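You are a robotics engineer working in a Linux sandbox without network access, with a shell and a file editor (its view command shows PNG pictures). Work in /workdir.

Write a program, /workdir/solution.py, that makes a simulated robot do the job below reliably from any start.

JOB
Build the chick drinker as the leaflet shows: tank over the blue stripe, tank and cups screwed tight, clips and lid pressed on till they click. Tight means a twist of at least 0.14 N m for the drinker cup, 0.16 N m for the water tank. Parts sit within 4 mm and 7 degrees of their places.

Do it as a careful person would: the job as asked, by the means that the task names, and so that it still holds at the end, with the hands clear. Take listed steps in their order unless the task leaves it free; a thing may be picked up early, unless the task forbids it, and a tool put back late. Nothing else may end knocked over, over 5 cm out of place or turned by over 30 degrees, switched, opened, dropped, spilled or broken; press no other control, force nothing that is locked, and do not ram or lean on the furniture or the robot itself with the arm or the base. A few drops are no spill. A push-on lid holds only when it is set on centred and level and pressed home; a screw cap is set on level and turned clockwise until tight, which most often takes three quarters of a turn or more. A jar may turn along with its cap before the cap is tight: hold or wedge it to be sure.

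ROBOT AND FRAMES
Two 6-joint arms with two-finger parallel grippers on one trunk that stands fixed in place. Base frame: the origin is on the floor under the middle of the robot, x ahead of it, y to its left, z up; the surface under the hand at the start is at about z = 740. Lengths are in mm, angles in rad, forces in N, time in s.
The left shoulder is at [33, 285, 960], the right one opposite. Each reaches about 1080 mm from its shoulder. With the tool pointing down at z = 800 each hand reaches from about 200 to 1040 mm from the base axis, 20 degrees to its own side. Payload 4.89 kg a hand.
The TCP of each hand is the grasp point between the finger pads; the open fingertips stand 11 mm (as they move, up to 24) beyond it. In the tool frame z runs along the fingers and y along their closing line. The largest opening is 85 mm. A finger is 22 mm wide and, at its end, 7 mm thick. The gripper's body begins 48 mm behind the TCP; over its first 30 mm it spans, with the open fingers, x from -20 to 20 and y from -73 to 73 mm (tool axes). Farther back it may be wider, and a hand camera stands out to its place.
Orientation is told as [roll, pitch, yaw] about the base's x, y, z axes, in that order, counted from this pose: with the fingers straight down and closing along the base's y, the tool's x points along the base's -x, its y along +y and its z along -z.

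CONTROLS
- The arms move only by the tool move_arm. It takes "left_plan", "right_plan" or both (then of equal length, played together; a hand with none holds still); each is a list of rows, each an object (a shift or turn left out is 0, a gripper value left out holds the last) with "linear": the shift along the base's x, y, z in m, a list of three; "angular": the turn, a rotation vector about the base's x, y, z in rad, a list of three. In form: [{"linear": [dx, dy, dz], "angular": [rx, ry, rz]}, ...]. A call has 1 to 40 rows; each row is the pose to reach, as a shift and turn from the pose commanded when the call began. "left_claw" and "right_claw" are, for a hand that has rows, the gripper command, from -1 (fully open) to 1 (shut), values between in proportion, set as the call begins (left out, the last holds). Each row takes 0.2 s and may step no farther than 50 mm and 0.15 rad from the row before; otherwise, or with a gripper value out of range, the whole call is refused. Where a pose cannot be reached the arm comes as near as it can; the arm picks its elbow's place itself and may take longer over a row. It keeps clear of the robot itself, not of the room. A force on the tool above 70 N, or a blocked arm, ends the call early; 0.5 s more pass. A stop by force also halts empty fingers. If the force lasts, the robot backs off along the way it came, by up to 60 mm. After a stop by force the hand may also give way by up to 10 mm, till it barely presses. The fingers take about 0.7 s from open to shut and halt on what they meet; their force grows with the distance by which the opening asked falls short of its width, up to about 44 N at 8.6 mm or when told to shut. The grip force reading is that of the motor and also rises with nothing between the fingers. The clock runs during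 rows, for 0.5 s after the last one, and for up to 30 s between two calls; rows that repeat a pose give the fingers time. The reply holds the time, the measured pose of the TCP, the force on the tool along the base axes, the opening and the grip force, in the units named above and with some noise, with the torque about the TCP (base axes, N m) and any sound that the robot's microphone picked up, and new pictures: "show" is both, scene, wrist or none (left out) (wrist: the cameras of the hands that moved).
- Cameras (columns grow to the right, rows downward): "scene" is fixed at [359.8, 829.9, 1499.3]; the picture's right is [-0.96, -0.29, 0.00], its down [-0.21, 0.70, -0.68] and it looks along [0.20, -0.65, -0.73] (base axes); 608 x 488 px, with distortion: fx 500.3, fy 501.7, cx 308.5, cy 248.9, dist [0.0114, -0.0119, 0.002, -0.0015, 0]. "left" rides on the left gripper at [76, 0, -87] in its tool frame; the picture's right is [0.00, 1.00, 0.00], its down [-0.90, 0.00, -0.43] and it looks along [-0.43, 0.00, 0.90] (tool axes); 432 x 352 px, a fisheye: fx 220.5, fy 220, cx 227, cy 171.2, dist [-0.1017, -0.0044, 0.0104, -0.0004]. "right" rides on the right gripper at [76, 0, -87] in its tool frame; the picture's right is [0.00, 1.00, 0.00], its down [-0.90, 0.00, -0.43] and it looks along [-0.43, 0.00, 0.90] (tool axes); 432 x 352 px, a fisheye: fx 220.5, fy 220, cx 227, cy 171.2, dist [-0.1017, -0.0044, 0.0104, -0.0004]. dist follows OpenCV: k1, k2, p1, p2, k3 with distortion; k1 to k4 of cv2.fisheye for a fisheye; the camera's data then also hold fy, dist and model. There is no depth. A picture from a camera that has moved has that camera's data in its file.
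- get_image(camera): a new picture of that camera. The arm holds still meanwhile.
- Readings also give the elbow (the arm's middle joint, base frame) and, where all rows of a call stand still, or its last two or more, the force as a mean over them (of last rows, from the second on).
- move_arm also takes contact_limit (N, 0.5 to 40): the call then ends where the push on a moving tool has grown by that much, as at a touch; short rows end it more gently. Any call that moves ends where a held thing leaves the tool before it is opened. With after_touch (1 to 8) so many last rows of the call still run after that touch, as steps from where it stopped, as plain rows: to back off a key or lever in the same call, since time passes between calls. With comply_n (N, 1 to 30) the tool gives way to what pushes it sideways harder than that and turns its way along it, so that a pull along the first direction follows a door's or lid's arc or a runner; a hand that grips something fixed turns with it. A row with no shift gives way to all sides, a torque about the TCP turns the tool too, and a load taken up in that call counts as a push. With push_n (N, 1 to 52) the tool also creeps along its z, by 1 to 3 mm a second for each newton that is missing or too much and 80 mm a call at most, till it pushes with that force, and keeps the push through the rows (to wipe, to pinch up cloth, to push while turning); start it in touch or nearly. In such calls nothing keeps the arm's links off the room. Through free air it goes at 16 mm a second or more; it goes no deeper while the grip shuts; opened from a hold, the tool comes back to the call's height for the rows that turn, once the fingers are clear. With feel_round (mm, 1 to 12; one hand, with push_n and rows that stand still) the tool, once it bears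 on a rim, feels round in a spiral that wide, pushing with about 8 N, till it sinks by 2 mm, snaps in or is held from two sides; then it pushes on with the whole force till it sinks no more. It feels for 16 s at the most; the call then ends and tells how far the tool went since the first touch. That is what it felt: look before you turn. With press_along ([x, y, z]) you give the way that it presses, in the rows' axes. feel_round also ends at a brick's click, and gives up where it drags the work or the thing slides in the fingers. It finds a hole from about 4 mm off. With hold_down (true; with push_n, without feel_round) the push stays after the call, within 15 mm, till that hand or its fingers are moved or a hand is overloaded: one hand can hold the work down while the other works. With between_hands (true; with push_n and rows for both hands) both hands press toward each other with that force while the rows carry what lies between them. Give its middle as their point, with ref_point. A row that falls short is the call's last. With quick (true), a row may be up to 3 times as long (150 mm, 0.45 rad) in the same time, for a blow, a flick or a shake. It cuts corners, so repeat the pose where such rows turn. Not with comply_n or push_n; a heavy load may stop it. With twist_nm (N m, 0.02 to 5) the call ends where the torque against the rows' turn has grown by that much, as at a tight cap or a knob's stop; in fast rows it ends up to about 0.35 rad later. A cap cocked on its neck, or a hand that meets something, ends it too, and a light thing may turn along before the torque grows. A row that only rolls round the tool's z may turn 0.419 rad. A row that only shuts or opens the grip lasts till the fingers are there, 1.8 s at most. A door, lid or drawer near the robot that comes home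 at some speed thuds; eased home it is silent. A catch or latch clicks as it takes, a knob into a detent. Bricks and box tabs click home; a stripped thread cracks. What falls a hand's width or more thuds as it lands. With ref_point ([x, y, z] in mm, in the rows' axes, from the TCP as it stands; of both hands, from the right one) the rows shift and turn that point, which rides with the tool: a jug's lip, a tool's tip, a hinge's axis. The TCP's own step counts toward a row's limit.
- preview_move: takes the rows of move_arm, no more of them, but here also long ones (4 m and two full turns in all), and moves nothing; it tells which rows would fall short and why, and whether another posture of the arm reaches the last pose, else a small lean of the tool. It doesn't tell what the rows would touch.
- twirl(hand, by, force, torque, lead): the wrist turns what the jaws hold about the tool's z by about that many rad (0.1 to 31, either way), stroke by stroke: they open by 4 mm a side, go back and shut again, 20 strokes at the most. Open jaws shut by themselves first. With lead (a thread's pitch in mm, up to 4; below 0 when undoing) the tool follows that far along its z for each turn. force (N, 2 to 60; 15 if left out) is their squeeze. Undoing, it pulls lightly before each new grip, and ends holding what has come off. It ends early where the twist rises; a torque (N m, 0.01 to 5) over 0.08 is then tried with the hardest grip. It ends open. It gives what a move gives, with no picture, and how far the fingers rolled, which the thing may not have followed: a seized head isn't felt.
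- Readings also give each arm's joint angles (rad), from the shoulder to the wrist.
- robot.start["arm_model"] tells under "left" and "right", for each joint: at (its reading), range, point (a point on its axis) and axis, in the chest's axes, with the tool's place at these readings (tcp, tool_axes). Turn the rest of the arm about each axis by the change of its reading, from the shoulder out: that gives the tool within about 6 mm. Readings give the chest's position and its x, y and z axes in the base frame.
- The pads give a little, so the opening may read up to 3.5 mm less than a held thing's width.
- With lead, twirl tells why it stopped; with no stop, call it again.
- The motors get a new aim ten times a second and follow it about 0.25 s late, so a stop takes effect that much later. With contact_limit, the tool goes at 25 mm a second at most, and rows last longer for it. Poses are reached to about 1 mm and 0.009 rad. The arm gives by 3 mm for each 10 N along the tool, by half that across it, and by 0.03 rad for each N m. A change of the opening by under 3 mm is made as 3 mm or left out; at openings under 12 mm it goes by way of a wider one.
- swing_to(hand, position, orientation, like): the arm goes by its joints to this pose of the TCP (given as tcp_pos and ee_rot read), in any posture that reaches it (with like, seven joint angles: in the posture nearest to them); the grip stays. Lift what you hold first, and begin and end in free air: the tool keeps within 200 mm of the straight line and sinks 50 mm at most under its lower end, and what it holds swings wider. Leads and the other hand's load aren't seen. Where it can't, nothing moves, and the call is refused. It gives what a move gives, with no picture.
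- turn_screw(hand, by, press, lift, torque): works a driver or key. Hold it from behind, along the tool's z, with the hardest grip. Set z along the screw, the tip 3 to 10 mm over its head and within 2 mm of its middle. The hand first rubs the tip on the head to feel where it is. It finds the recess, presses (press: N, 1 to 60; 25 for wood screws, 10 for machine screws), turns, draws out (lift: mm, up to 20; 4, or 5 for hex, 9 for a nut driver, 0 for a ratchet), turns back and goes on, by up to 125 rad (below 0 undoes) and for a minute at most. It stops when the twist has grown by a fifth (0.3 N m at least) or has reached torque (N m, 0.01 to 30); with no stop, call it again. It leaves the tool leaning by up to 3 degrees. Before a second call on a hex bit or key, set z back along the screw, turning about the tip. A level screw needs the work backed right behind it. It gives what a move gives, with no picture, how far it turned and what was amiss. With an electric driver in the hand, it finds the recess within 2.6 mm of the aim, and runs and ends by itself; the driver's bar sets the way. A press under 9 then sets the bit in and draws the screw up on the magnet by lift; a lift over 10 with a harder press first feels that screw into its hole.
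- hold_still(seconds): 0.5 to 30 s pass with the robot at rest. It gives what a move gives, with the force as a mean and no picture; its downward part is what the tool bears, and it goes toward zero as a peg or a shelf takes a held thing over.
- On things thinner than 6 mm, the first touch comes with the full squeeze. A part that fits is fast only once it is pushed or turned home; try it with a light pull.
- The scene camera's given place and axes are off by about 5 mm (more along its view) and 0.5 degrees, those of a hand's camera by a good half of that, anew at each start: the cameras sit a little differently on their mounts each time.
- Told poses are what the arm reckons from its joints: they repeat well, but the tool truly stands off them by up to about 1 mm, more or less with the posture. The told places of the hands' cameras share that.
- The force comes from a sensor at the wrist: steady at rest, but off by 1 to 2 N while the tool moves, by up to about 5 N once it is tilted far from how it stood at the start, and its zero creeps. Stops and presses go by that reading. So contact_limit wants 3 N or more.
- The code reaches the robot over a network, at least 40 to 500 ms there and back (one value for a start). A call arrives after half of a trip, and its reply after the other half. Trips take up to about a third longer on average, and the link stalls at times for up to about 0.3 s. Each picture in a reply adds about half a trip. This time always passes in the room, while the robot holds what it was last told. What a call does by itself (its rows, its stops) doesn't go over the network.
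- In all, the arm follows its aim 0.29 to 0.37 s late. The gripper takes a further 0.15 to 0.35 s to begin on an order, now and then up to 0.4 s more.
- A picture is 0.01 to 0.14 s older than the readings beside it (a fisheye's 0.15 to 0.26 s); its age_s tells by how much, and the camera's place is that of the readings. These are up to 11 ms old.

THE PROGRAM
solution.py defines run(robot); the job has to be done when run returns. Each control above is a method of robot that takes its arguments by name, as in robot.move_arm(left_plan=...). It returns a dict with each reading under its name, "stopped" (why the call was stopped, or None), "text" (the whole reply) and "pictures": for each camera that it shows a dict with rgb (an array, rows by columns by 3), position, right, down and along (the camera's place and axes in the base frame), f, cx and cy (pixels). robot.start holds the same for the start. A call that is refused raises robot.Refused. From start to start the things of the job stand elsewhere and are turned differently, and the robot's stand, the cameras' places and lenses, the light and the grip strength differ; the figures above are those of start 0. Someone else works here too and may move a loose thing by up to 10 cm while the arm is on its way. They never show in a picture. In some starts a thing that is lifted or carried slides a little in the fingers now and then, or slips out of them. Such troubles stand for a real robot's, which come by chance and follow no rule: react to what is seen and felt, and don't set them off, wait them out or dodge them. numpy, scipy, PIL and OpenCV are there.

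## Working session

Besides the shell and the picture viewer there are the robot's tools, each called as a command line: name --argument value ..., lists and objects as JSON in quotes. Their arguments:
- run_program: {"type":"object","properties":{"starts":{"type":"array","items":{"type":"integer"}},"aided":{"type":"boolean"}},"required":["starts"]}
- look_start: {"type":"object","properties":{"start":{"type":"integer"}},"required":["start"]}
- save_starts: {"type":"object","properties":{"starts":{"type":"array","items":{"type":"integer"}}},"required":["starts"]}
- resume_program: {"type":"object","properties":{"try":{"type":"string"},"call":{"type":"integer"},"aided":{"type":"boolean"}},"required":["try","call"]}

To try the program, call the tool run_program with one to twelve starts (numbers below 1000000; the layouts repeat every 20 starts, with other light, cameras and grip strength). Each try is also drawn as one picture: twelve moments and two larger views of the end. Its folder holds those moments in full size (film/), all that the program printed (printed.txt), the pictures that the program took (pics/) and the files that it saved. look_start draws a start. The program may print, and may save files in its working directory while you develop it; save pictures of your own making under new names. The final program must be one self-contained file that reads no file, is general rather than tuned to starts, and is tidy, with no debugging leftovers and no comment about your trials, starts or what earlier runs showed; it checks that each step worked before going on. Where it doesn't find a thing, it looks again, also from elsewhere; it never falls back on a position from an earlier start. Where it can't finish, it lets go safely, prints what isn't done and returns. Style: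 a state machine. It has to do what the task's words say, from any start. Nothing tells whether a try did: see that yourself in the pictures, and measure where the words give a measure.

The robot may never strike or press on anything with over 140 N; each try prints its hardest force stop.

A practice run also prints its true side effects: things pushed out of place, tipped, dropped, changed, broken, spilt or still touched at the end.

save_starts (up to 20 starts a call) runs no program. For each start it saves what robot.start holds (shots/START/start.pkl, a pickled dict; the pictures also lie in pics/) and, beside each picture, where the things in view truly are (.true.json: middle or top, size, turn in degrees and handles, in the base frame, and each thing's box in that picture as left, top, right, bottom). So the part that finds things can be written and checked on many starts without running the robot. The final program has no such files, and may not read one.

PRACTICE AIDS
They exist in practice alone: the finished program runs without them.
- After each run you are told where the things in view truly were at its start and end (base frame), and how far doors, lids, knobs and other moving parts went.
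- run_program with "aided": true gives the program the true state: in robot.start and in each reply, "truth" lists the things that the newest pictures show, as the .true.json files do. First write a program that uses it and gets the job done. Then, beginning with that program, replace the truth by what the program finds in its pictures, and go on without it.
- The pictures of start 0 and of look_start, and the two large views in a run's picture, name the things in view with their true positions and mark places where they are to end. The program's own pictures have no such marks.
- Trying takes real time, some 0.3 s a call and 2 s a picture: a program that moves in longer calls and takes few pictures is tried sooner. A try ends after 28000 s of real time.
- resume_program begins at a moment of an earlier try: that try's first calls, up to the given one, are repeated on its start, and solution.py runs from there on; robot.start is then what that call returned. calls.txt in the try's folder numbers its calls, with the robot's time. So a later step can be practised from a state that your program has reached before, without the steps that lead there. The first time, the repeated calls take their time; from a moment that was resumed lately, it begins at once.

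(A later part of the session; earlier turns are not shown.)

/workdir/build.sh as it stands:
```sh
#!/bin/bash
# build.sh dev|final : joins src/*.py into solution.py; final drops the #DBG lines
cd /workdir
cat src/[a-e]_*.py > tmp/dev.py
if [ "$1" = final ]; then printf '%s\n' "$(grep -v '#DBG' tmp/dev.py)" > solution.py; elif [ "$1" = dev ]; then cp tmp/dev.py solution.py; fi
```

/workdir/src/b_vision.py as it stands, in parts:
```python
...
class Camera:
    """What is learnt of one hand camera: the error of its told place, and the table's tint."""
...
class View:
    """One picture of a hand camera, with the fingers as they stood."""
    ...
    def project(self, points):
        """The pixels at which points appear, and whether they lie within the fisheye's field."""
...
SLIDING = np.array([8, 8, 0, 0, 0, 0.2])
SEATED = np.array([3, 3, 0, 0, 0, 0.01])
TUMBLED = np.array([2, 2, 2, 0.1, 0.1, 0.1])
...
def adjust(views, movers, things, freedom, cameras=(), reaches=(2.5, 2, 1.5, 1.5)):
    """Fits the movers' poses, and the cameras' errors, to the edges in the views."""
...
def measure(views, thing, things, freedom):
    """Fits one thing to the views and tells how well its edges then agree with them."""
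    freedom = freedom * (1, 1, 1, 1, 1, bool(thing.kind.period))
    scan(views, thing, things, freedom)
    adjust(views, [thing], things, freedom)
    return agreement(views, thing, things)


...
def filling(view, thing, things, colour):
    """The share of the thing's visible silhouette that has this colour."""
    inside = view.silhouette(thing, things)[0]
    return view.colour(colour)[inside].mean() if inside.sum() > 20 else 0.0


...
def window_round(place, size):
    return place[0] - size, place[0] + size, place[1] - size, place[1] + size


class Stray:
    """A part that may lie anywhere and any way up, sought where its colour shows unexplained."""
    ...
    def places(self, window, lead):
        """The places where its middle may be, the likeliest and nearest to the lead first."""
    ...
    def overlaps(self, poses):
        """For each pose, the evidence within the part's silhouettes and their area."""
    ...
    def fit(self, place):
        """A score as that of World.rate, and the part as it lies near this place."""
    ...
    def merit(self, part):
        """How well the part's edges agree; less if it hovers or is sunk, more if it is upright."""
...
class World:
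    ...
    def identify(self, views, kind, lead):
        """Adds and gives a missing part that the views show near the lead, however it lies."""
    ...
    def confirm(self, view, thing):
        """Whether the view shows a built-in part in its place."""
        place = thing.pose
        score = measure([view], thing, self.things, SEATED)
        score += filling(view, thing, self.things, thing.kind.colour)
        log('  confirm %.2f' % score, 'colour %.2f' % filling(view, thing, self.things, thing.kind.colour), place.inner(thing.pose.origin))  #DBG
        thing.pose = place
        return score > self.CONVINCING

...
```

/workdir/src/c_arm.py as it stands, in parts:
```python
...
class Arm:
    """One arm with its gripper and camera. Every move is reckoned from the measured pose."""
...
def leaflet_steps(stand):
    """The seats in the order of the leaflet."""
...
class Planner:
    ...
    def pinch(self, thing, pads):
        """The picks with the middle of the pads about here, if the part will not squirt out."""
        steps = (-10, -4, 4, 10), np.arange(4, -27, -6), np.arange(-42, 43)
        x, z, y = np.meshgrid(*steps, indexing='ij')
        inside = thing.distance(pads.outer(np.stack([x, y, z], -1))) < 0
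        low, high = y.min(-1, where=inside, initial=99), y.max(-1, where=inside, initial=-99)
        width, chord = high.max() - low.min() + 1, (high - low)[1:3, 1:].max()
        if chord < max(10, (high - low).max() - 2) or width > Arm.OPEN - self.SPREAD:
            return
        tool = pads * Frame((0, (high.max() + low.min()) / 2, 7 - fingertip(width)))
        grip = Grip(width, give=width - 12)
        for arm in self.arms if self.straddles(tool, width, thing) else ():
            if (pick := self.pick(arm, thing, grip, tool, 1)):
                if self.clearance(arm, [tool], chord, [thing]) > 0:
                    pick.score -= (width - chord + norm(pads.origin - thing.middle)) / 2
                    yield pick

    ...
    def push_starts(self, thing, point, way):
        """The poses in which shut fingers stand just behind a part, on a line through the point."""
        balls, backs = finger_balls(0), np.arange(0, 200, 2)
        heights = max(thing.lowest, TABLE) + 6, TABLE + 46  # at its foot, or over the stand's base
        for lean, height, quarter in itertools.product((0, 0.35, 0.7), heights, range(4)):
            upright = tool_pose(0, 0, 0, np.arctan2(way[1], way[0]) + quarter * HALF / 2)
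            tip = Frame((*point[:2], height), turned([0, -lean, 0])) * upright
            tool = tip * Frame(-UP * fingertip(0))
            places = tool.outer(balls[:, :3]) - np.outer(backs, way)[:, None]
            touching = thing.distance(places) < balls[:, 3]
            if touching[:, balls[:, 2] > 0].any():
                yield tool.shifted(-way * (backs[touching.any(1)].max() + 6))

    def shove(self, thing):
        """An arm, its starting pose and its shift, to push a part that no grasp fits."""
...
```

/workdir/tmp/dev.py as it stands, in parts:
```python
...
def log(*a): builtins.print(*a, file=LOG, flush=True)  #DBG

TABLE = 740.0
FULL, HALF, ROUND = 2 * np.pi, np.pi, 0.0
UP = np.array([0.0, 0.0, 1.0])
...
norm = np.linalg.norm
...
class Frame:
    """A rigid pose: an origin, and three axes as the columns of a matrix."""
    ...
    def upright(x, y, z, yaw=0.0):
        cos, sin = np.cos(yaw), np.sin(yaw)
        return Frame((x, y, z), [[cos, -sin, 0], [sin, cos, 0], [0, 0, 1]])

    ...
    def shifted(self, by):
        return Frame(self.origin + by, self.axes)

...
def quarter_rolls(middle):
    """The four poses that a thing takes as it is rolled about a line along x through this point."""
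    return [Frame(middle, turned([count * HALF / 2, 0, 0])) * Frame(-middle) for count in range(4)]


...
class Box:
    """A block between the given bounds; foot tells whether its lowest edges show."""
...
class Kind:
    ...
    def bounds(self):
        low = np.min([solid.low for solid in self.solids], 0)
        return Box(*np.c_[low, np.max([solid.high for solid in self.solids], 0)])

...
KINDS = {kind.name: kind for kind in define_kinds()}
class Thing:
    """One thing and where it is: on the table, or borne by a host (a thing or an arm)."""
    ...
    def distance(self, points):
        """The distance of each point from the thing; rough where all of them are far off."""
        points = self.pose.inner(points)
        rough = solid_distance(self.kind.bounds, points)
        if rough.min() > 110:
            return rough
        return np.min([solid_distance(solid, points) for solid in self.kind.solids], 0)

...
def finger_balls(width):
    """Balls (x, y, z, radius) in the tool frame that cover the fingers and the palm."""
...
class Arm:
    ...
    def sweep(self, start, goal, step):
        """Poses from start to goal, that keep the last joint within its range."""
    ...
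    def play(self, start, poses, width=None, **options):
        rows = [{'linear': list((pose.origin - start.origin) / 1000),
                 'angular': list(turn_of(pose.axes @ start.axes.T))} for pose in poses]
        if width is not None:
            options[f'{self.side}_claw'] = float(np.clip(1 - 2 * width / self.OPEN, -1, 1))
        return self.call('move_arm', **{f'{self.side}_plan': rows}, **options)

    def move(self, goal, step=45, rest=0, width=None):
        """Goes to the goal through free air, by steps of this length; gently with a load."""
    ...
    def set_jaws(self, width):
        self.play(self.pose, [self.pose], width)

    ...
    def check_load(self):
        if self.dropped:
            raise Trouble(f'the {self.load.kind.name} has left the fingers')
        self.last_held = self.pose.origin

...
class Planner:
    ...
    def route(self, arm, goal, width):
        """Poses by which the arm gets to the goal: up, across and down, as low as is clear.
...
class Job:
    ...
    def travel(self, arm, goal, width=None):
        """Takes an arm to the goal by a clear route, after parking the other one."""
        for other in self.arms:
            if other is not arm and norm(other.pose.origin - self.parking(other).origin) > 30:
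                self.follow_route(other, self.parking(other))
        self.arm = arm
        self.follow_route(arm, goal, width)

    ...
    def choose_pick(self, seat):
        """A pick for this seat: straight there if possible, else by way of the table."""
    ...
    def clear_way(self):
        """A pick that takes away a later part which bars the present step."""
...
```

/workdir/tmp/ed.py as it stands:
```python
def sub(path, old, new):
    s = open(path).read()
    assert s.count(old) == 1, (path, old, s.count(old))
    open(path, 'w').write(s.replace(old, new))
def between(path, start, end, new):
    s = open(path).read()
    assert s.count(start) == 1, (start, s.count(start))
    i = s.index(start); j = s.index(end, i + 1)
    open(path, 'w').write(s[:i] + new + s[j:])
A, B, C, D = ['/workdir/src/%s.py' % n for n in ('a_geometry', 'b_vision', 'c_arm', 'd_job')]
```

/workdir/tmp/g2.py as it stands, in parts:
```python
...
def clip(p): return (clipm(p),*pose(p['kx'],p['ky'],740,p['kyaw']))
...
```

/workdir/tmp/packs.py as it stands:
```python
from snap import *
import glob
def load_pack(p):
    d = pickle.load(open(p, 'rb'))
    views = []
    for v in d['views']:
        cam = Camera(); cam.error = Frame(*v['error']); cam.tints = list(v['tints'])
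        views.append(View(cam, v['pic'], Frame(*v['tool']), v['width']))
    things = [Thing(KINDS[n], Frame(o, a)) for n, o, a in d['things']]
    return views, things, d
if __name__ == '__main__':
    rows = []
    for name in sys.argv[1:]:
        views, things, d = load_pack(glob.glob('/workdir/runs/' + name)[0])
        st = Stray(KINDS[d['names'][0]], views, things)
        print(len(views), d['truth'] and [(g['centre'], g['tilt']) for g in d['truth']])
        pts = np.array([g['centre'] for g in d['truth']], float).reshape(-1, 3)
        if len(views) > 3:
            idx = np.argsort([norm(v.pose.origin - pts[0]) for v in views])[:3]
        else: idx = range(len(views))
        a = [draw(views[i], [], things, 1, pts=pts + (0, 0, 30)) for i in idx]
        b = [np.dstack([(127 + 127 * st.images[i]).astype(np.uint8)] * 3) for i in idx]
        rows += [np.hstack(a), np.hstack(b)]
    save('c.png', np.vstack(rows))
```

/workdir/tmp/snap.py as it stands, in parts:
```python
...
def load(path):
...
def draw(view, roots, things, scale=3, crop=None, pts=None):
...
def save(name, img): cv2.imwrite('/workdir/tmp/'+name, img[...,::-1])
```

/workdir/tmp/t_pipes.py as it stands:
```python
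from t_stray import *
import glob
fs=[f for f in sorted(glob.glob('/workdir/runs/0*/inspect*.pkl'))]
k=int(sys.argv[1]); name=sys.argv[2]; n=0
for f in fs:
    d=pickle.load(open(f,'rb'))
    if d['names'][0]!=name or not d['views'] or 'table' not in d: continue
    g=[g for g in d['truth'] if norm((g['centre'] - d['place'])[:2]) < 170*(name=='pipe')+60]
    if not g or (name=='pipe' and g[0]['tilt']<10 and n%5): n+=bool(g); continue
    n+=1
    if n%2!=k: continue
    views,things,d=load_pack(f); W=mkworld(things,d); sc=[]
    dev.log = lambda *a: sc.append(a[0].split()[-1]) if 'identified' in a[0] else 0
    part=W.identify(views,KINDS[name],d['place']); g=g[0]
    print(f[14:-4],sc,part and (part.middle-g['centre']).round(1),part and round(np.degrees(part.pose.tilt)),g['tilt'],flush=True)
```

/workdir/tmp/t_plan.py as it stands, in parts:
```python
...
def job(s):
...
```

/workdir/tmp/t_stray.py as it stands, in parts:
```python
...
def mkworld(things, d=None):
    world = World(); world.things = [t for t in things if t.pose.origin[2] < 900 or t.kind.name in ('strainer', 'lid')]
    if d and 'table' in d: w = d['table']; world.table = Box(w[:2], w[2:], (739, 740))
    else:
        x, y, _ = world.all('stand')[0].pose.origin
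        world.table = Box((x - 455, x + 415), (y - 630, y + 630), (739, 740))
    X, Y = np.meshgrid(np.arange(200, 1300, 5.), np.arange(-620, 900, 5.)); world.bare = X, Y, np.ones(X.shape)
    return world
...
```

```bash
cd /workdir/tmp; cat > fix6.py <<'EOF'
from ed import *
between(B, """        parts = [Thing(self.kind, pose) for _, pose in sorted(found, key=first)[-30:]]
""", """    def merit(self, part):""", """        parts = [self.refined(pose) for _, pose in sorted(found, key=first)[-30:]]
        for yaws in np.arange(0, FULL, FULL / 96).reshape(2, -1):
            _, standing = self.best([Frame.upright(*place[:2], TABLE, yaw) for yaw in yaws])
            parts.append(Thing(self.kind, standing))
            measure(self.views, parts[-1], [parts[-1], *self.world.things], SLIDING)
        if self.kind.period:  # it has much the same outline when rolled over or turned end for end
            pose, body = self.likeliest(parts)[1].pose, self.kind.solids[0]
            parts += [self.refined(pose * Frame.upright(0, 0, 0, turn) * roll) for turn in (0, HALF)
                      for roll in quarter_rolls((body.low + body.high) / 2)]
        return self.likeliest(parts)

    def refined(self, pose):
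        \"\"\"The part at the pose nearby that agrees best with the edges in the views.\"\"\"
        part = Thing(self.kind, pose)
        adjust(self.views, [part], [part, *self.world.things], TUMBLED, reaches=(4, 3, 2, 1.5, 1.5))
        return part

    def likeliest(self, parts):
        merits = np.array([self.merit(part) for part in parts])
        evidence, area = self.overlaps([part.pose for part in parts]).T
        best = np.argmax(merits + 1.5 * evidence / area.mean().clip(1))
        return merits[best] + evidence[best] / max(area[best], 300), parts[best]

""")
EOF
python fix6.py; cd ..; ./build.sh; cd tmp; sed -i 's/n%5)/n%12)/' t_pipes.py; (timeout 570 python t_pipes.py 0 pipe > o0.txt 2>&1 & timeout 570 python t_pipes.py 1 pipe > o1.txt 2>&1; wait); sort o0.txt o1.txt | awk '{d=$(NF-1)-$NF; if (d>3||d<-3||NF<5) print; else n++} END {print n, "good"}'
```

```text
27 good
```

```bash
cd /workdir/tmp; (timeout 570 python t_pipes.py 0 plug > o0.txt 2>&1 & timeout 570 python t_pipes.py 1 plug > o1.txt 2>&1; wait); sort o0.txt o1.txt
```

```text
021_start4/inspect575 ['1.46'] [-0.1  0.   0. ] 0 90
021_start4/inspect662 ['1.44'] [-0.1 -0.4  0. ] 0 90
022_start45/inspect210 ['1.57'] [0.8 1.6 0. ] 0 0
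032_start53/inspect203 ['1.62'] [ 0.  -1.3  0. ] 0 0
033_start65/inspect192 ['1.25'] [-0.5 -0.8 -0.4] 85 90
033_start65/inspect213 ['1.09'] [-0.6 -0.1  0.1] 86 90
033_start65/inspect261 ['1.22'] [-0.7 -0.4  0.4] 87 90
033_start65/inspect302 ['1.16'] [-0.8 -0.4  1.8] 90 90
033_start65/inspect343 ['1.19'] [-0.8 -0.6  1.8] 89 90
033_start65/inspect364 ['1.13'] [-0.9 -0.6  1.4] 88 90
033_start65/inspect412 ['1.28'] [-0.4 -0.7  0.2] 86 90
033_start65/inspect433 ['1.16'] [-0.7 -0.5  1.5] 89 90
033_start65/inspect482 ['1.06'] [-0.1  0.4  0.2] 88 90
034_start68/inspect359 ['1.73'] [-0.3 -0.5  0. ] 0 180
034_start69/inspect307 ['1.46'] [0.4 0.5 0. ] 0 0
034_start70/inspect114 ['1.46'] [ 0.8 -0.7  0. ] 0 0
034_start70/inspect412 ['1.54'] [ 0.9 -0.6  0. ] 0 180
034_start70/inspect470 ['1.53'] [ 1.5 -1.3  0. ] 0 180
034_start72/inspect368 ['1.12'] [-6.7  3.4  8.9] 82 0
034_start72/inspect419 ['1.59'] [-0.8 -0.7  0. ] 0 0
036_start100/inspect355 ['1.25'] [-5.1 -1.1  7.7] 79 0
036_start103/inspect404 ['0.20', '1.52'] [-0.1  0.3  0. ] 0 180
036_start106/inspect388 ['1.61'] [-0.4 -0.4  0. ] 0 0
036_start106/inspect430 ['1.53'] [-0.9 -0.2  0. ] 0 0
036_start71/inspect431 ['1.53'] [0.1 0.2 0. ] 0 90
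040_start100/inspect353 ['1.56'] [-1.3 -0.8  0. ] 0 0
040_start103/inspect411 ['1.43'] [0.4 0.3 0. ] 0 0
040_start107/inspect360 ['1.45'] [ 0.3 -0.3  0. ] 0 0
040_start107/inspect440 ['1.53'] [1.1 0.3 0. ] 0 0
040_start108/inspect419 ['1.32'] [ 1.5 -0.3 -0.6] 85 90
040_start108/inspect486 ['1.45'] [ 0.6 -1.3  0. ] 0 90
040_start109/inspect397 ['1.63'] [1.1 0.9 0. ] 0 180
```

```bash
cd /workdir/tmp; cat > v2.py <<'EOF'
from t_stray import *
rows=[]
for f in ('034_start72/inspect368','036_start100/inspect355'):
    views,things,d=load_pack('/workdir/runs/%s.pkl'%f); W=mkworld(things,d); kind=KINDS['plug']; g=d['truth'][0]; print(g)
    st=Stray(kind,views,W); place=st.places(window_round(d['place'],45+kind.radius),d['place'])[0]
    score,part=st.fit(place); c=np.array(g['centre'],float)
    good=Thing(kind,Frame.upright(*c[:2],740,np.radians(g['yaw']))); measure(views,good,[good,*W.things],SLIDING)
    ev,ar=st.overlaps([part.pose,good.pose]).T
    print(place,st.aloft,part,good,[round(st.merit(p),2) for p in (part,good)],ev,ar)
    row=[]
    for v,im in zip(views,st.images):
        c0 = v.project(c)[0].astype(int); x0 = int(np.clip(c0[0]-35, 0, 432-70)); y0 = int(np.clip(c0[1]-35, 0, 352-70))
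        v.lens['rgb'] = (255*(v.lens['rgb']/255)**0.6).astype(np.uint8)
        row.append(draw(v,[part],[part,*W.things],3,(x0,y0,x0+70,y0+70)))
        row.append(cv2.resize(np.dstack([(127+127*im[y0:y0+70,x0:x0+70].clip(-1,1)).astype(np.uint8)]*3),None,fx=3,fy=3))
    rows.append(np.hstack(row))
save('c.png',np.vstack(rows))
EOF
python v2.py; grep -n "def evidence" -A32 ../src/b_vision.py | sed -n 1,40p
```

```text
{'name': 'end plug', 'centre': [993.0, 39.0, 752.0], 'size': [36.0, 24.0, 24.0], 'yaw': 156.0, 'tilt': 0, 'foot_top_z': [740.0, 764.0]}
[979.95  39.63 748.  ] False plug<991.2 53.3 760.3 y-1.984 t1.523> plug<992.4 38.9 740.0 y2.711 t0.000> [np.float64(0.41), np.float64(0.77)] [634.96 567.06] [891. 994.]
{'name': 'end plug', 'centre': [661.0, 92.0, 752.0], 'size': [36.0, 24.0, 24.0], 'yaw': -171.0, 'tilt': 0, 'foot_top_z': [740.0, 764.0]}
[651.6   90.15 753.11] False plug<667.6 92.6 757.3 y-2.981 t1.377> plug<659.4 90.9 740.0 y-2.984 t0.000> [np.float64(0.43), np.float64(0.8)] [1779.77 1662.14] [2169. 2278.]
156:    def evidence(self, colour, world, level):
157-        """An image of how far each pixel speaks for (1) or against (-1) a stray thing's colour.
158-
159-        What lies beyond the table tells nothing, nor do known faces that have this colour. Other
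160-        faces tell little if they reach over the level of the thing, since they may hide it.
161-        """
162-        faces, floors = np.zeros(self.image.shape[:2], np.uint8), [-1.0]
163-        eye, ways = self.pose.origin, self.rays() @ self.pose.axes.T
164-        points = eye + ways * (eye[2] - TABLE) / np.maximum(-ways[..., 2:], 1e-3)
165-        faces[world.table.flat_distance(points) > 0] = 255
166-        solids = [(thing.pose.outer(solid.hull)[:, 2].max(), thing, solid)
167-                  for thing in world.things for solid in thing.kind.solids]
168-        for top, thing, solid in sorted(solids, key=first):
169-            for points in (solid.hull, solid.hull[solid.hull[:, 2] == solid.high[2]]):
170-                pixels, within = self.project(thing.pose.outer(points))
171-                if within.any():
172-                    paint(faces, pixels, 255 if thing.kind.name == 'leaflet' else len(floors))
173-                    floors.append(-0.2 if top > level else -1.0)
174-        image = self.colour(colour)
175-        alike = np.bincount(faces.flat, image.flat, 256) > 0.3 * np.bincount(faces.flat, None, 256)
176-        alike[0], alike[255] = False, True
177-        mute = cv2.dilate(alike[faces].astype(np.uint8), np.ones((5, 5))) > 0
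178-        image = np.maximum(2 * image - 1, np.resize(floors, 256)[faces])
179-        return (image * self.unmasked * ~mute).astype(np.float32)
180-
181-
182-class TopView:
183-    """Pictures laid over each other as seen from above, within a window (x0, x1, y0, y1)."""
184-    CELL = 2.5
185-
186-    def __init__(self, views, window):
187-        self.views = views
188-        self.x, self.y = np.meshgrid(np.arange(*window[:2], self.CELL),
--
419:    def evidence(self, level):
420-        return [view.evidence(self.kind.shaded, self.world, level) for view in self.views]
421-
422-    def over_stand(self, points):
423-        stand = self.world.stand
424-        return stand.kind.bounds.flat_distance(stand.pose.inner(points)) < 30
```

View /workdir/tmp/c.png

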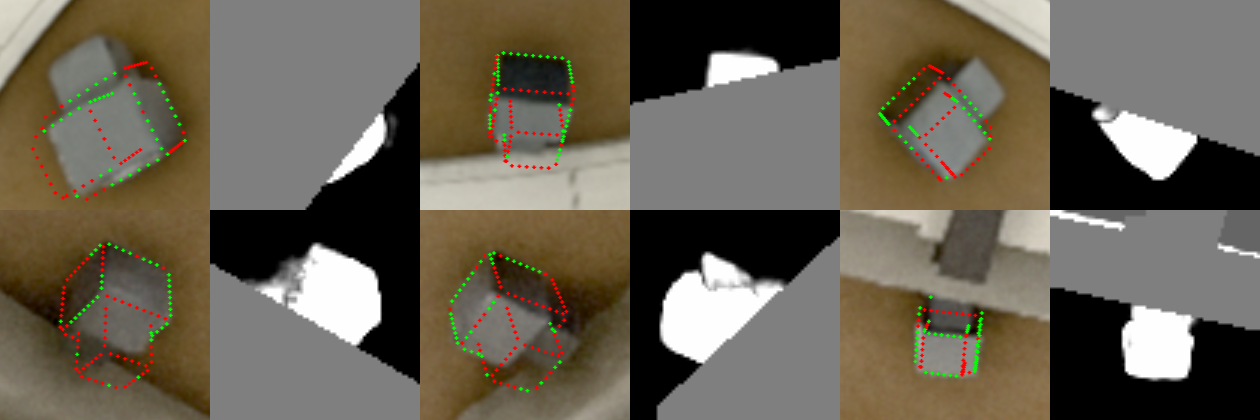

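```bash
cd /workdir/tmp; cat > fix7.py <<'EOF'
from ed import *
sub(B, "for yaws in np.arange(0, FULL, FULL / 96).reshape(2, -1):", "for yaws in np.arange(0, FULL, FULL / 96).reshape(12 if self.kind.period else 1, -1):")
EOF
python fix7.py; cd ..; ./build.sh; cd tmp; time python v2.py
```

```text
{'name': 'end plug', 'centre': [993.0, 39.0, 752.0], 'size': [36.0, 24.0, 24.0], 'yaw': 156.0, 'tilt': 0, 'foot_top_z': [740.0, 764.0]}
[979.95  39.63 748.  ] False plug<992.2 39.3 740.4 y2.713 t0.023> plug<992.4 38.9 740.0 y2.711 t0.000> [np.float64(0.79), np.float64(0.77)] [555.63 567.06] [1009.  994.]
{'name': 'end plug', 'centre': [661.0, 92.0, 752.0], 'size': [36.0, 24.0, 24.0], 'yaw': -171.0, 'tilt': 0, 'foot_top_z': [740.0, 764.0]}
[651.6   90.15 753.11] False plug<659.8 90.7 740.1 y-2.981 t0.023> plug<659.4 90.9 740.0 y-2.984 t0.000> [np.float64(0.82), np.float64(0.8)] [1688.39 1662.14] [2250. 2278.]
real	0m14.340s
user	0m15.545s
sys	0m0.188s
```

```bash
cd /workdir/tmp; cat > t_conf.py <<'EOF'
from snap import *
import glob,dev; dev.log=lambda *a:0
def sc(f):
    v,things,held,d=load(f); p=[t for t in things if t.kind.name=='pipe'][0]
    a=measure([v],p,things,SEATED); return '%.2f/%.2f'%(a,filling(v,p,things,p.kind.colour))
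print('askew',*[sc(f) for f in sorted(glob.glob('../runs/040_start101/s*_seat_clip.pkl'))[:14]])
print('good',*[sc(f) for f in sorted(glob.glob('../runs/035_*/s*_seat_clip.pkl'))])
print('done',*[sc(f) for f in sorted(glob.glob('../runs/0[34]*/s*_done_pipe.pkl'))])
EOF
python t_conf.py; grep -h "confirm" ../runs/03[2-6]*/log.txt ../runs/040*/log.txt | awk '{printf "%.1f\n", $2-$4}' | sort | uniq -c
```

```text
askew 0.43/0.89 0.42/0.90 0.38/0.90 0.33/0.91 0.51/0.89 0.42/0.90 0.43/0.90 0.46/0.90 0.45/0.90 0.23/0.71 0.34/0.78 0.30/0.70 0.31/0.68 0.30/0.76
good 0.71/0.92 0.81/0.95 0.78/0.94 0.69/0.93 0.73/0.91 0.89/0.95 0.72/0.92 0.83/0.94 0.82/0.94 0.78/0.95 0.66/0.93 0.66/0.95 0.71/0.92 0.88/0.95 0.76/0.92 0.71/0.92 0.71/0.92 0.60/0.92 0.77/0.94 0.78/0.94 0.91/0.94 0.74/0.91
done 0.77/0.92 0.82/0.94 0.71/0.93 0.70/0.93 0.76/0.93 0.68/0.92 0.79/0.93 0.72/0.93 0.75/0.94 0.76/0.94 0.71/0.93 0.72/0.92 0.73/0.93 0.77/0.93 0.78/0.93 0.67/0.93 0.79/0.93 0.79/0.94 0.78/0.93 0.73/0.93 0.76/0.93 0.70/0.94 0.71/0.92 0.76/0.93 0.78/0.93 0.72/0.92 0.82/0.92 0.71/0.92 0.73/0.93 0.75/0.92 0.73/0.92 0.75/0.92 0.72/0.92 0.76/0.93 0.76/0.93 0.76/0.93 0.74/0.93 0.74/0.93
      2 0.3
      5 0.4
     23 0.5
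     42 0.6
     66 0.7
     74 0.8
     33 0.9
      2 1.0
```

```bash
cd /workdir/tmp; cat > fix8.py <<'EOF'
from ed import *
sub(B, """        \"\"\"Whether the view shows a built-in part in its place.\"\"\"
        place = thing.pose
        score = measure([view], thing, self.things, SEATED)
        score += filling(view, thing, self.things, thing.kind.colour)
""", """        \"\"\"Whether the view shows a built-in part in its place, by edges and telling colour.\"\"\"
        place, colour = thing.pose, thing.kind.colour
        score = measure([view], thing, self.things, SEATED)
        score += 0.5 if colour == thing.host.kind.colour else filling(view, thing, self.things, colour)
""")
sub(B, """        score += 0.5 if colour == thing.host.kind.colour else filling(view, thing, self.things, colour)
""", """        telling = colour != thing.host.kind.colour
        score += filling(view, thing, self.things, colour) if telling else 0.5
""")
sub(C, """        if chord < max(10, (high - low).max() - 2) or width > Arm.OPEN - self.SPREAD:
            return
""", """        swing = (width - chord) / 22 * norm(thing.kind.bounds.high - thing.kind.middle)
        if chord < max(10, (high - low).max() - 2) or width > Arm.OPEN - self.SPREAD or swing > 35:
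            return
""")
sub(C, """the middle of the pads about here, if the part will not squirt out.""", """the pads about here, if the part will neither squirt out nor swing far.""")
sub(C, """            if touching[:, balls[:, 2] > 0].any():
""", """            if (thing.distance(places + 7 * UP) < balls[:, 3])[:, balls[:, 2] > 0].any():
""")
EOF
python fix8.py; cd ..; ./build.sh; cd tmp; grep -n "def push_starts" -A14 ../src/c_arm.py; cat > t104.py <<'EOF'
from t_plan import *
for f,pose in (('040_start104/inspect084',None),('040_start102/inspect122',None),('040_start102/inspect092',None)):
  import glob
  f=sorted(glob.glob('/workdir/runs/'+f[:13]+'inspect*'))[0] if '104' in f else '/workdir/runs/%s.pkl'%f
  d=pickle.load(open(f,'rb'))
  j=job(5); W=j.world; W.things=[Thing(KINDS[n],Frame(o,a)) for n,o,a in d['things']]
  views=[]; t=d['table']; W.table=Box(t[:2],t[2:],(739,740))
  for v in d['views']:
    cam=Camera(); cam.error=Frame(*v['error']); cam.tints=v['tints']; views.append(View(cam,v['pic'],Frame(*v['tool']),v['width']))
  th=W.identify(views,KINDS['pipe'],d['place']); print(th)
  j.seats=leaflet_steps(W.stand); j.seat=j.seats[0]; P=j.planner
  pk=j.choose_pick(j.seat) or j.clear_way(); print(pk and (pk.thing,pk.grip,pk.tool))
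  print(P.shove(th))
EOF
python t104.py
```

```text
402:    def push_starts(self, thing, point, way):
403-        """The poses in which shut fingers stand just behind a part, on a line through the point."""
404-        balls, backs = finger_balls(0), np.arange(0, 200, 2)
405-        heights = max(thing.lowest, TABLE) + 6, TABLE + 46  # at its foot, or over the stand's base
406-        for lean, height, quarter in itertools.product((0, 0.35, 0.7), heights, range(4)):
407-            upright = tool_pose(0, 0, 0, np.arctan2(way[1], way[0]) + quarter * HALF / 2)
408-            tip = Frame((*point[:2], height), turned([0, -lean, 0])) * upright
409-            tool = tip * Frame(-UP * fingertip(0))
410-            places = tool.outer(balls[:, :3]) - np.outer(backs, way)[:, None]
411-            touching = thing.distance(places) < balls[:, 3]
412-            if (thing.distance(places + 7 * UP) < balls[:, 3])[:, balls[:, 2] > 0].any():
413-                yield tool.shifted(-way * (backs[touching.any(1)].max() + 6))
414-
415-    def shove(self, thing):
416-        """An arm, its starting pose and its shift, to push a part that no grasp fits."""
pipe<763.0 266.3 751.9 y-1.563 t0.069>
None
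(<dev.Arm object at 0x7ff51672fed0>, <833.8 420.2 765.2 y-1.568 t-0.700>, array([-60.  ,  -0.12,   0.  ]))
pipe<588.8 189.9 740.0 y1.798 t0.000>
(pipe<588.8 189.9 740.0 y1.798 t0.000>, Grip(width=np.int64(23), tips=0.0, along=0.0, turn=0.0, give=np.int64(11)), <596.1 158.7 772.4 y-1.309 t-0.000>)
(<dev.Arm object at 0x7ff51673f6f0>, <560.2 366.2 769.6 y-1.963 t-0.000>, array([-19.11, -46.2 ,   0.  ]))
pipe<617.1 197.4 740.0 y1.568 t0.000>
None
(<dev.Arm object at 0x7ff5057aef90>, <643.3 364.0 769.6 y-2.748 t-0.000>, array([-64.66, -26.82,   0.  ]))
```

```bash
cd /workdir/tmp; cat > fix9.py <<'EOF'
from ed import *
sub(C, """            touching = thing.distance(places) < balls[:, 3]
            if (thing.distance(places + 7 * UP) < balls[:, 3])[:, balls[:, 2] > 0].any():
                yield tool.shifted(-way * (backs[touching.any(1)].max() + 6))
""", """            touching = backs[(thing.distance(places) < balls[:, 3]).any(1)]
            gripping = backs[(thing.distance(places + 7 * UP) < balls[:, 3])[:, tips].any(1)]
            if touching.size and gripping.size and touching[-1] < gripping[-1] + 16:
                yield tool.shifted(-way * (touching[-1] + 6))
""")
sub(C, """        balls, backs = finger_balls(0), np.arange(0, 200, 2)
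""", """        balls, backs = finger_balls(0), np.arange(0, 200, 2)
        tips = balls[:, 2] > 0  # they must meet the part first, and well below its top
""")
sub(C, "gripping = backs", "bearing = backs")
sub(C, "gripping.size and touching[-1] < gripping[-1]", "bearing.size and touching[-1] < bearing[-1]")
EOF
python fix9.py; cd ..; ./build.sh; cd tmp; python t104.py; (timeout 500 python t_flush.py 0 40 > o0.txt 2>&1 & timeout 500 python t_flush.py 40 80 > o1.txt 2>&1; wait); cat o0.txt o1.txt | grep -E "FAIL|SHOVE| of " | cut -c1-200
```

```text
pipe<763.0 266.3 751.9 y-1.563 t0.069>
None
(<dev.Arm object at 0x7fdb8812fed0>, <790.9 430.1 770.7 y-3.140 t-0.000>, array([-60.  ,  -0.12,   0.  ]))
pipe<588.8 189.9 740.0 y1.798 t0.000>
(pipe<588.8 189.9 740.0 y1.798 t0.000>, Grip(width=np.int64(23), tips=0.0, along=0.0, turn=0.0, give=np.int64(11)), <596.1 158.7 772.4 y-1.309 t-0.000>)
(<dev.Arm object at 0x7fdb8813f6f0>, <560.2 366.2 769.6 y-1.963 t-0.000>, array([-19.11, -46.2 ,   0.  ]))
pipe<617.1 197.4 740.0 y1.568 t0.000>
None
(<dev.Arm object at 0x7fdb775c6f90>, <643.3 364.0 769.6 y-2.748 t-0.000>, array([-64.66, -26.82,   0.  ]))
ok   0 pipe (90, 0, 0) front rel [-66. -64.  14.] x 719.0 17s LSHOVE([   0. -140.] off 0 z 6 lean 0.4 3s) R~0.0 L0.0
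ok   8 pipe (0, 0, 0) front rel [-72. -52.  15.] x 763.0 31s LSHOVE([   0. -150.] off 0 z 6 lean 0.0 7s) L0.0
ok   16 pipe (90, 0, 0) front rel [-74.  82.  14.] x 661.0 14s LSHOVE([-57. -57.] off -128 z 6 lean 0.4 6s) R~0.0 L0.0
FAIL 21 tank (0, 180, 0) front rel [-81. 115.  70.] x 604.0 8s L~0.8 L~0.3 L~0.4 L~0.4 L~0.4 L~0.4 L~0.4 loop
ok   24 pipe (0, 0, 0) back rel [70.  1. 15.] x 905.0 18s LSHOVE([ 65. -27.] off 155 z 6 lean 0.0 5s) LP0.4 L0.0
ok   32 pipe (0, 0, 0) back rel [ 69. -32.  15.] x 854.0 22s LSHOVE([   0. -170.] off 0 z 6 lean 0.0 5s) LP0.0 L0.0
FAIL 37 tank (0, 180, 0) back rel [79. 57. 70.] x 814.0 12s LP0.0 L~0.0 L~0.1 L~0.1 L~0.1 L~0.1 L~0.1 loop
38 of 40
ok   40 pipe (0, 0, 0) back rel [71. 18. 15.] x 806.0 21s LSHOVE([64. 64.] off -126 z 6 lean 0.0 6s) L0.0
ok   48 pipe (90, 0, 0) front rel [-70. -35.  14.] x 615.0 36s RSHOVE([-60.   0.] off 152 z 6 lean 0.0 3s) LP0.0 R0.0
ok   56 pipe (-90, 0, 0) front rel [-70. -40.  14.] x 765.0 14s RSHOVE([-60.   0.] off 152 z 6 lean 0.0 2s) L~0.0 L0.0
ok   64 pipe (-90, 0, 0) front rel [-66.  63.  14.] x 669.0 14s RSHOVE([  0. 140.] off -0 z 6 lean 0.4 4s) L~0.0 L0.0
ok   72 pipe (-90, 0, 0) front rel [-69.  69.  14.] x 666.0 11s LSHOVE([-65. -27.] off -146 z 6 lean 0.0 2s) L~0.0 L0.0
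40 of 40
```

```bash
cd /workdir; cat tmp/exp_inject2.py; grep -h -A1 "  dropped" runs/035*/log.txt runs/03[0-3]*/log.txt 2>/dev/null | grep dropped | cut -c1-120 | head -40
```

```text
class Inject(Job):
    MOST_TROUBLES = 60

    def align(self):
        arm, seat, world = self.arm, self.seat, self.world
        self.done = getattr(self, 'done', [])
        if seat.part not in self.done:
            self.done.append(seat.part)
            rnd = np.random.default_rng(int(abs(arm.pose.origin[0] * 10)))
            where = rnd.choice(['wall', 'wall', 'ledge', 'part']) if seat.part not in ('pipe', 'tank') else 'wall'
            th, st = arm.load, world.stand
            others = [t for t in world.things if t is not th]
            for _ in range(6000):
                lo = world.loose() or [st]
                p = lo[rnd.integers(len(lo))].pose.origin + np.r_[rnd.normal(0, 50, 2), 0] if where == 'part' else st.pose.origin + np.r_[rnd.uniform(-1, 0.6) * 130, rnd.uniform(-1, 1) * 220, 0]
                a = rnd.uniform(0, FULL)
                axes = turned(np.array([np.cos(a), np.sin(a), 0]) * rnd.choice([0, 0.5, 0.8]) * (seat.part != 'pipe')) @ turned(UP * rnd.uniform(0, FULL)) @ th.pose.axes
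                pose = Frame(p, axes); pts = pose.outer(th.kind.hull)
                pose = pose.shifted(UP * (TABLE + 41 * (where == 'ledge') - pts[:, 2].min())); pts = pose.outer(th.kind.hull)
                if where == 'ledge' and st.kind.bounds.flat_distance(st.pose.inner(pose.outer(th.kind.middle))) > -8: continue
                gap = min(t.distance(pts).min() for t in others)
                if not 0.5 < gap < 8: continue
                goal = pose.shifted(UP * rnd.uniform(35, 90)) * th.offset.inverse()
                if self.planner.clearance(arm, [goal, goal.shifted(UP * 60)], arm.width + 16, load=(th.kind, th.offset)) > 12:
                    log('INJECT', seat.part, where, goal)
                    self.travel(arm, goal)
                    arm.set_jaws(arm.width + 14)
                    arm.play(arm.pose, [arm.pose] * 3)
                    arm.play(arm.pose, [arm.pose.shifted(UP * 30), arm.pose.shifted(UP * 60)])
                    arm.set_jaws(0)
                    arm.check_load()
                    break
        return super().align()


def run(robot):
    Inject(robot).run()
  dropped pipe<701.1 170.4 918.1 y-1.562 t0.002> last held [481.28 370.22 948.51]
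  dropped pipe<570.3 157.9 896.4 y-1.637 t0.002> last held [570.89 157.87 838.38]
  dropped pipe<569.8 157.5 811.8 y-1.685 t0.005> last held [570.   157.48 840.  ]
  dropped clip<890.1 252.1 867.0 y1.513 t0.004> last held [890.14 251.51 833.3 ]
  dropped cup<676.4 -131.9 807.2 y0.004 t0.005> last held [ 676.49 -132.19  780.25]
  dropped tank<585.8 -54.8 909.8 y1.452 t0.007> last held [ 500.33 -209.44 1041.75]
  dropped strainer<791.9 -99.8 806.6 y-0.002 t0.000> last held [792.15 -99.57 786.45]
  dropped cup<821.3 -220.0 909.9 y-0.001 t0.003> last held [ 821.43 -220.09  848.43]
  dropped float<461.4 -44.3 925.3 y-0.005 t0.002> last held [462.14 -45.11 858.35]
  dropped lid<574.6 485.2 807.6 y-0.000 t0.003> last held [575.58 484.94 778.15]
  dropped cup<710.1 -173.0 806.8 y-0.003 t0.007> last held [ 709.14 -173.32  780.55]
  dropped pipe<469.3 49.4 918.4 y-1.957 t0.005> last held [376.    31.29 948.15]
  dropped cup<590.5 -149.6 809.9 y-0.001 t0.005> last held [ 590.57 -150.03  967.63]
  dropped strainer<662.1 199.2 995.6 y0.415 t0.004> last held [ 580.67   74.25 1041.4 ]
  dropped plug<549.7 378.2 856.8 y2.948 t0.008> last held [458.94 378.57 884.55]
  dropped clip<734.4 340.7 865.9 y0.920 t0.003> last held [770.38 296.89 892.  ]
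```

```bash
cd /workdir; cat > tmp/exp_inject4.py <<'EOF'


class Inject(Job):
    MOST_TROUBLES = 60

    def align(self):
        arm, seat, world = self.arm, self.seat, self.world
        self.done = getattr(self, 'done', [])
        th = arm.load
        landing = self.planner.landing(arm, th, th.offset, arm.width, seat)
        if landing and self.done.count(seat.part) < 1 + (seat.part == 'pipe'):
            self.done.append(seat.part)
            rnd = np.random.default_rng(int(abs(arm.pose.origin[0] * 10)))
            self.travel(arm, arm.pose)
            corners = [arm.pose, *self.planner.route(arm, landing.lookout, arm.width)]
            legs = [(i, p) for i, (a, b) in enumerate(zip(corners, corners[1:])) for p in arm.sweep(a, b, 24)]
            i, goal = legs[int(len(legs) * rnd.uniform(0.35, 1))]
            log('INJECT', seat.part, goal)
            for corner in corners[1:i + 1]:
                arm.move(corner)
            arm.move(goal)
            arm.set_jaws(arm.width + 10)
            arm.play(arm.pose, [arm.pose] * 3)
            arm.set_jaws(0)
            arm.check_load()
        return super().align()


def run(robot):
    Inject(robot).run()
EOF
./build.sh; cat tmp/dev.py tmp/exp_inject4.py > solution.py
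```

```text
(no output)
```

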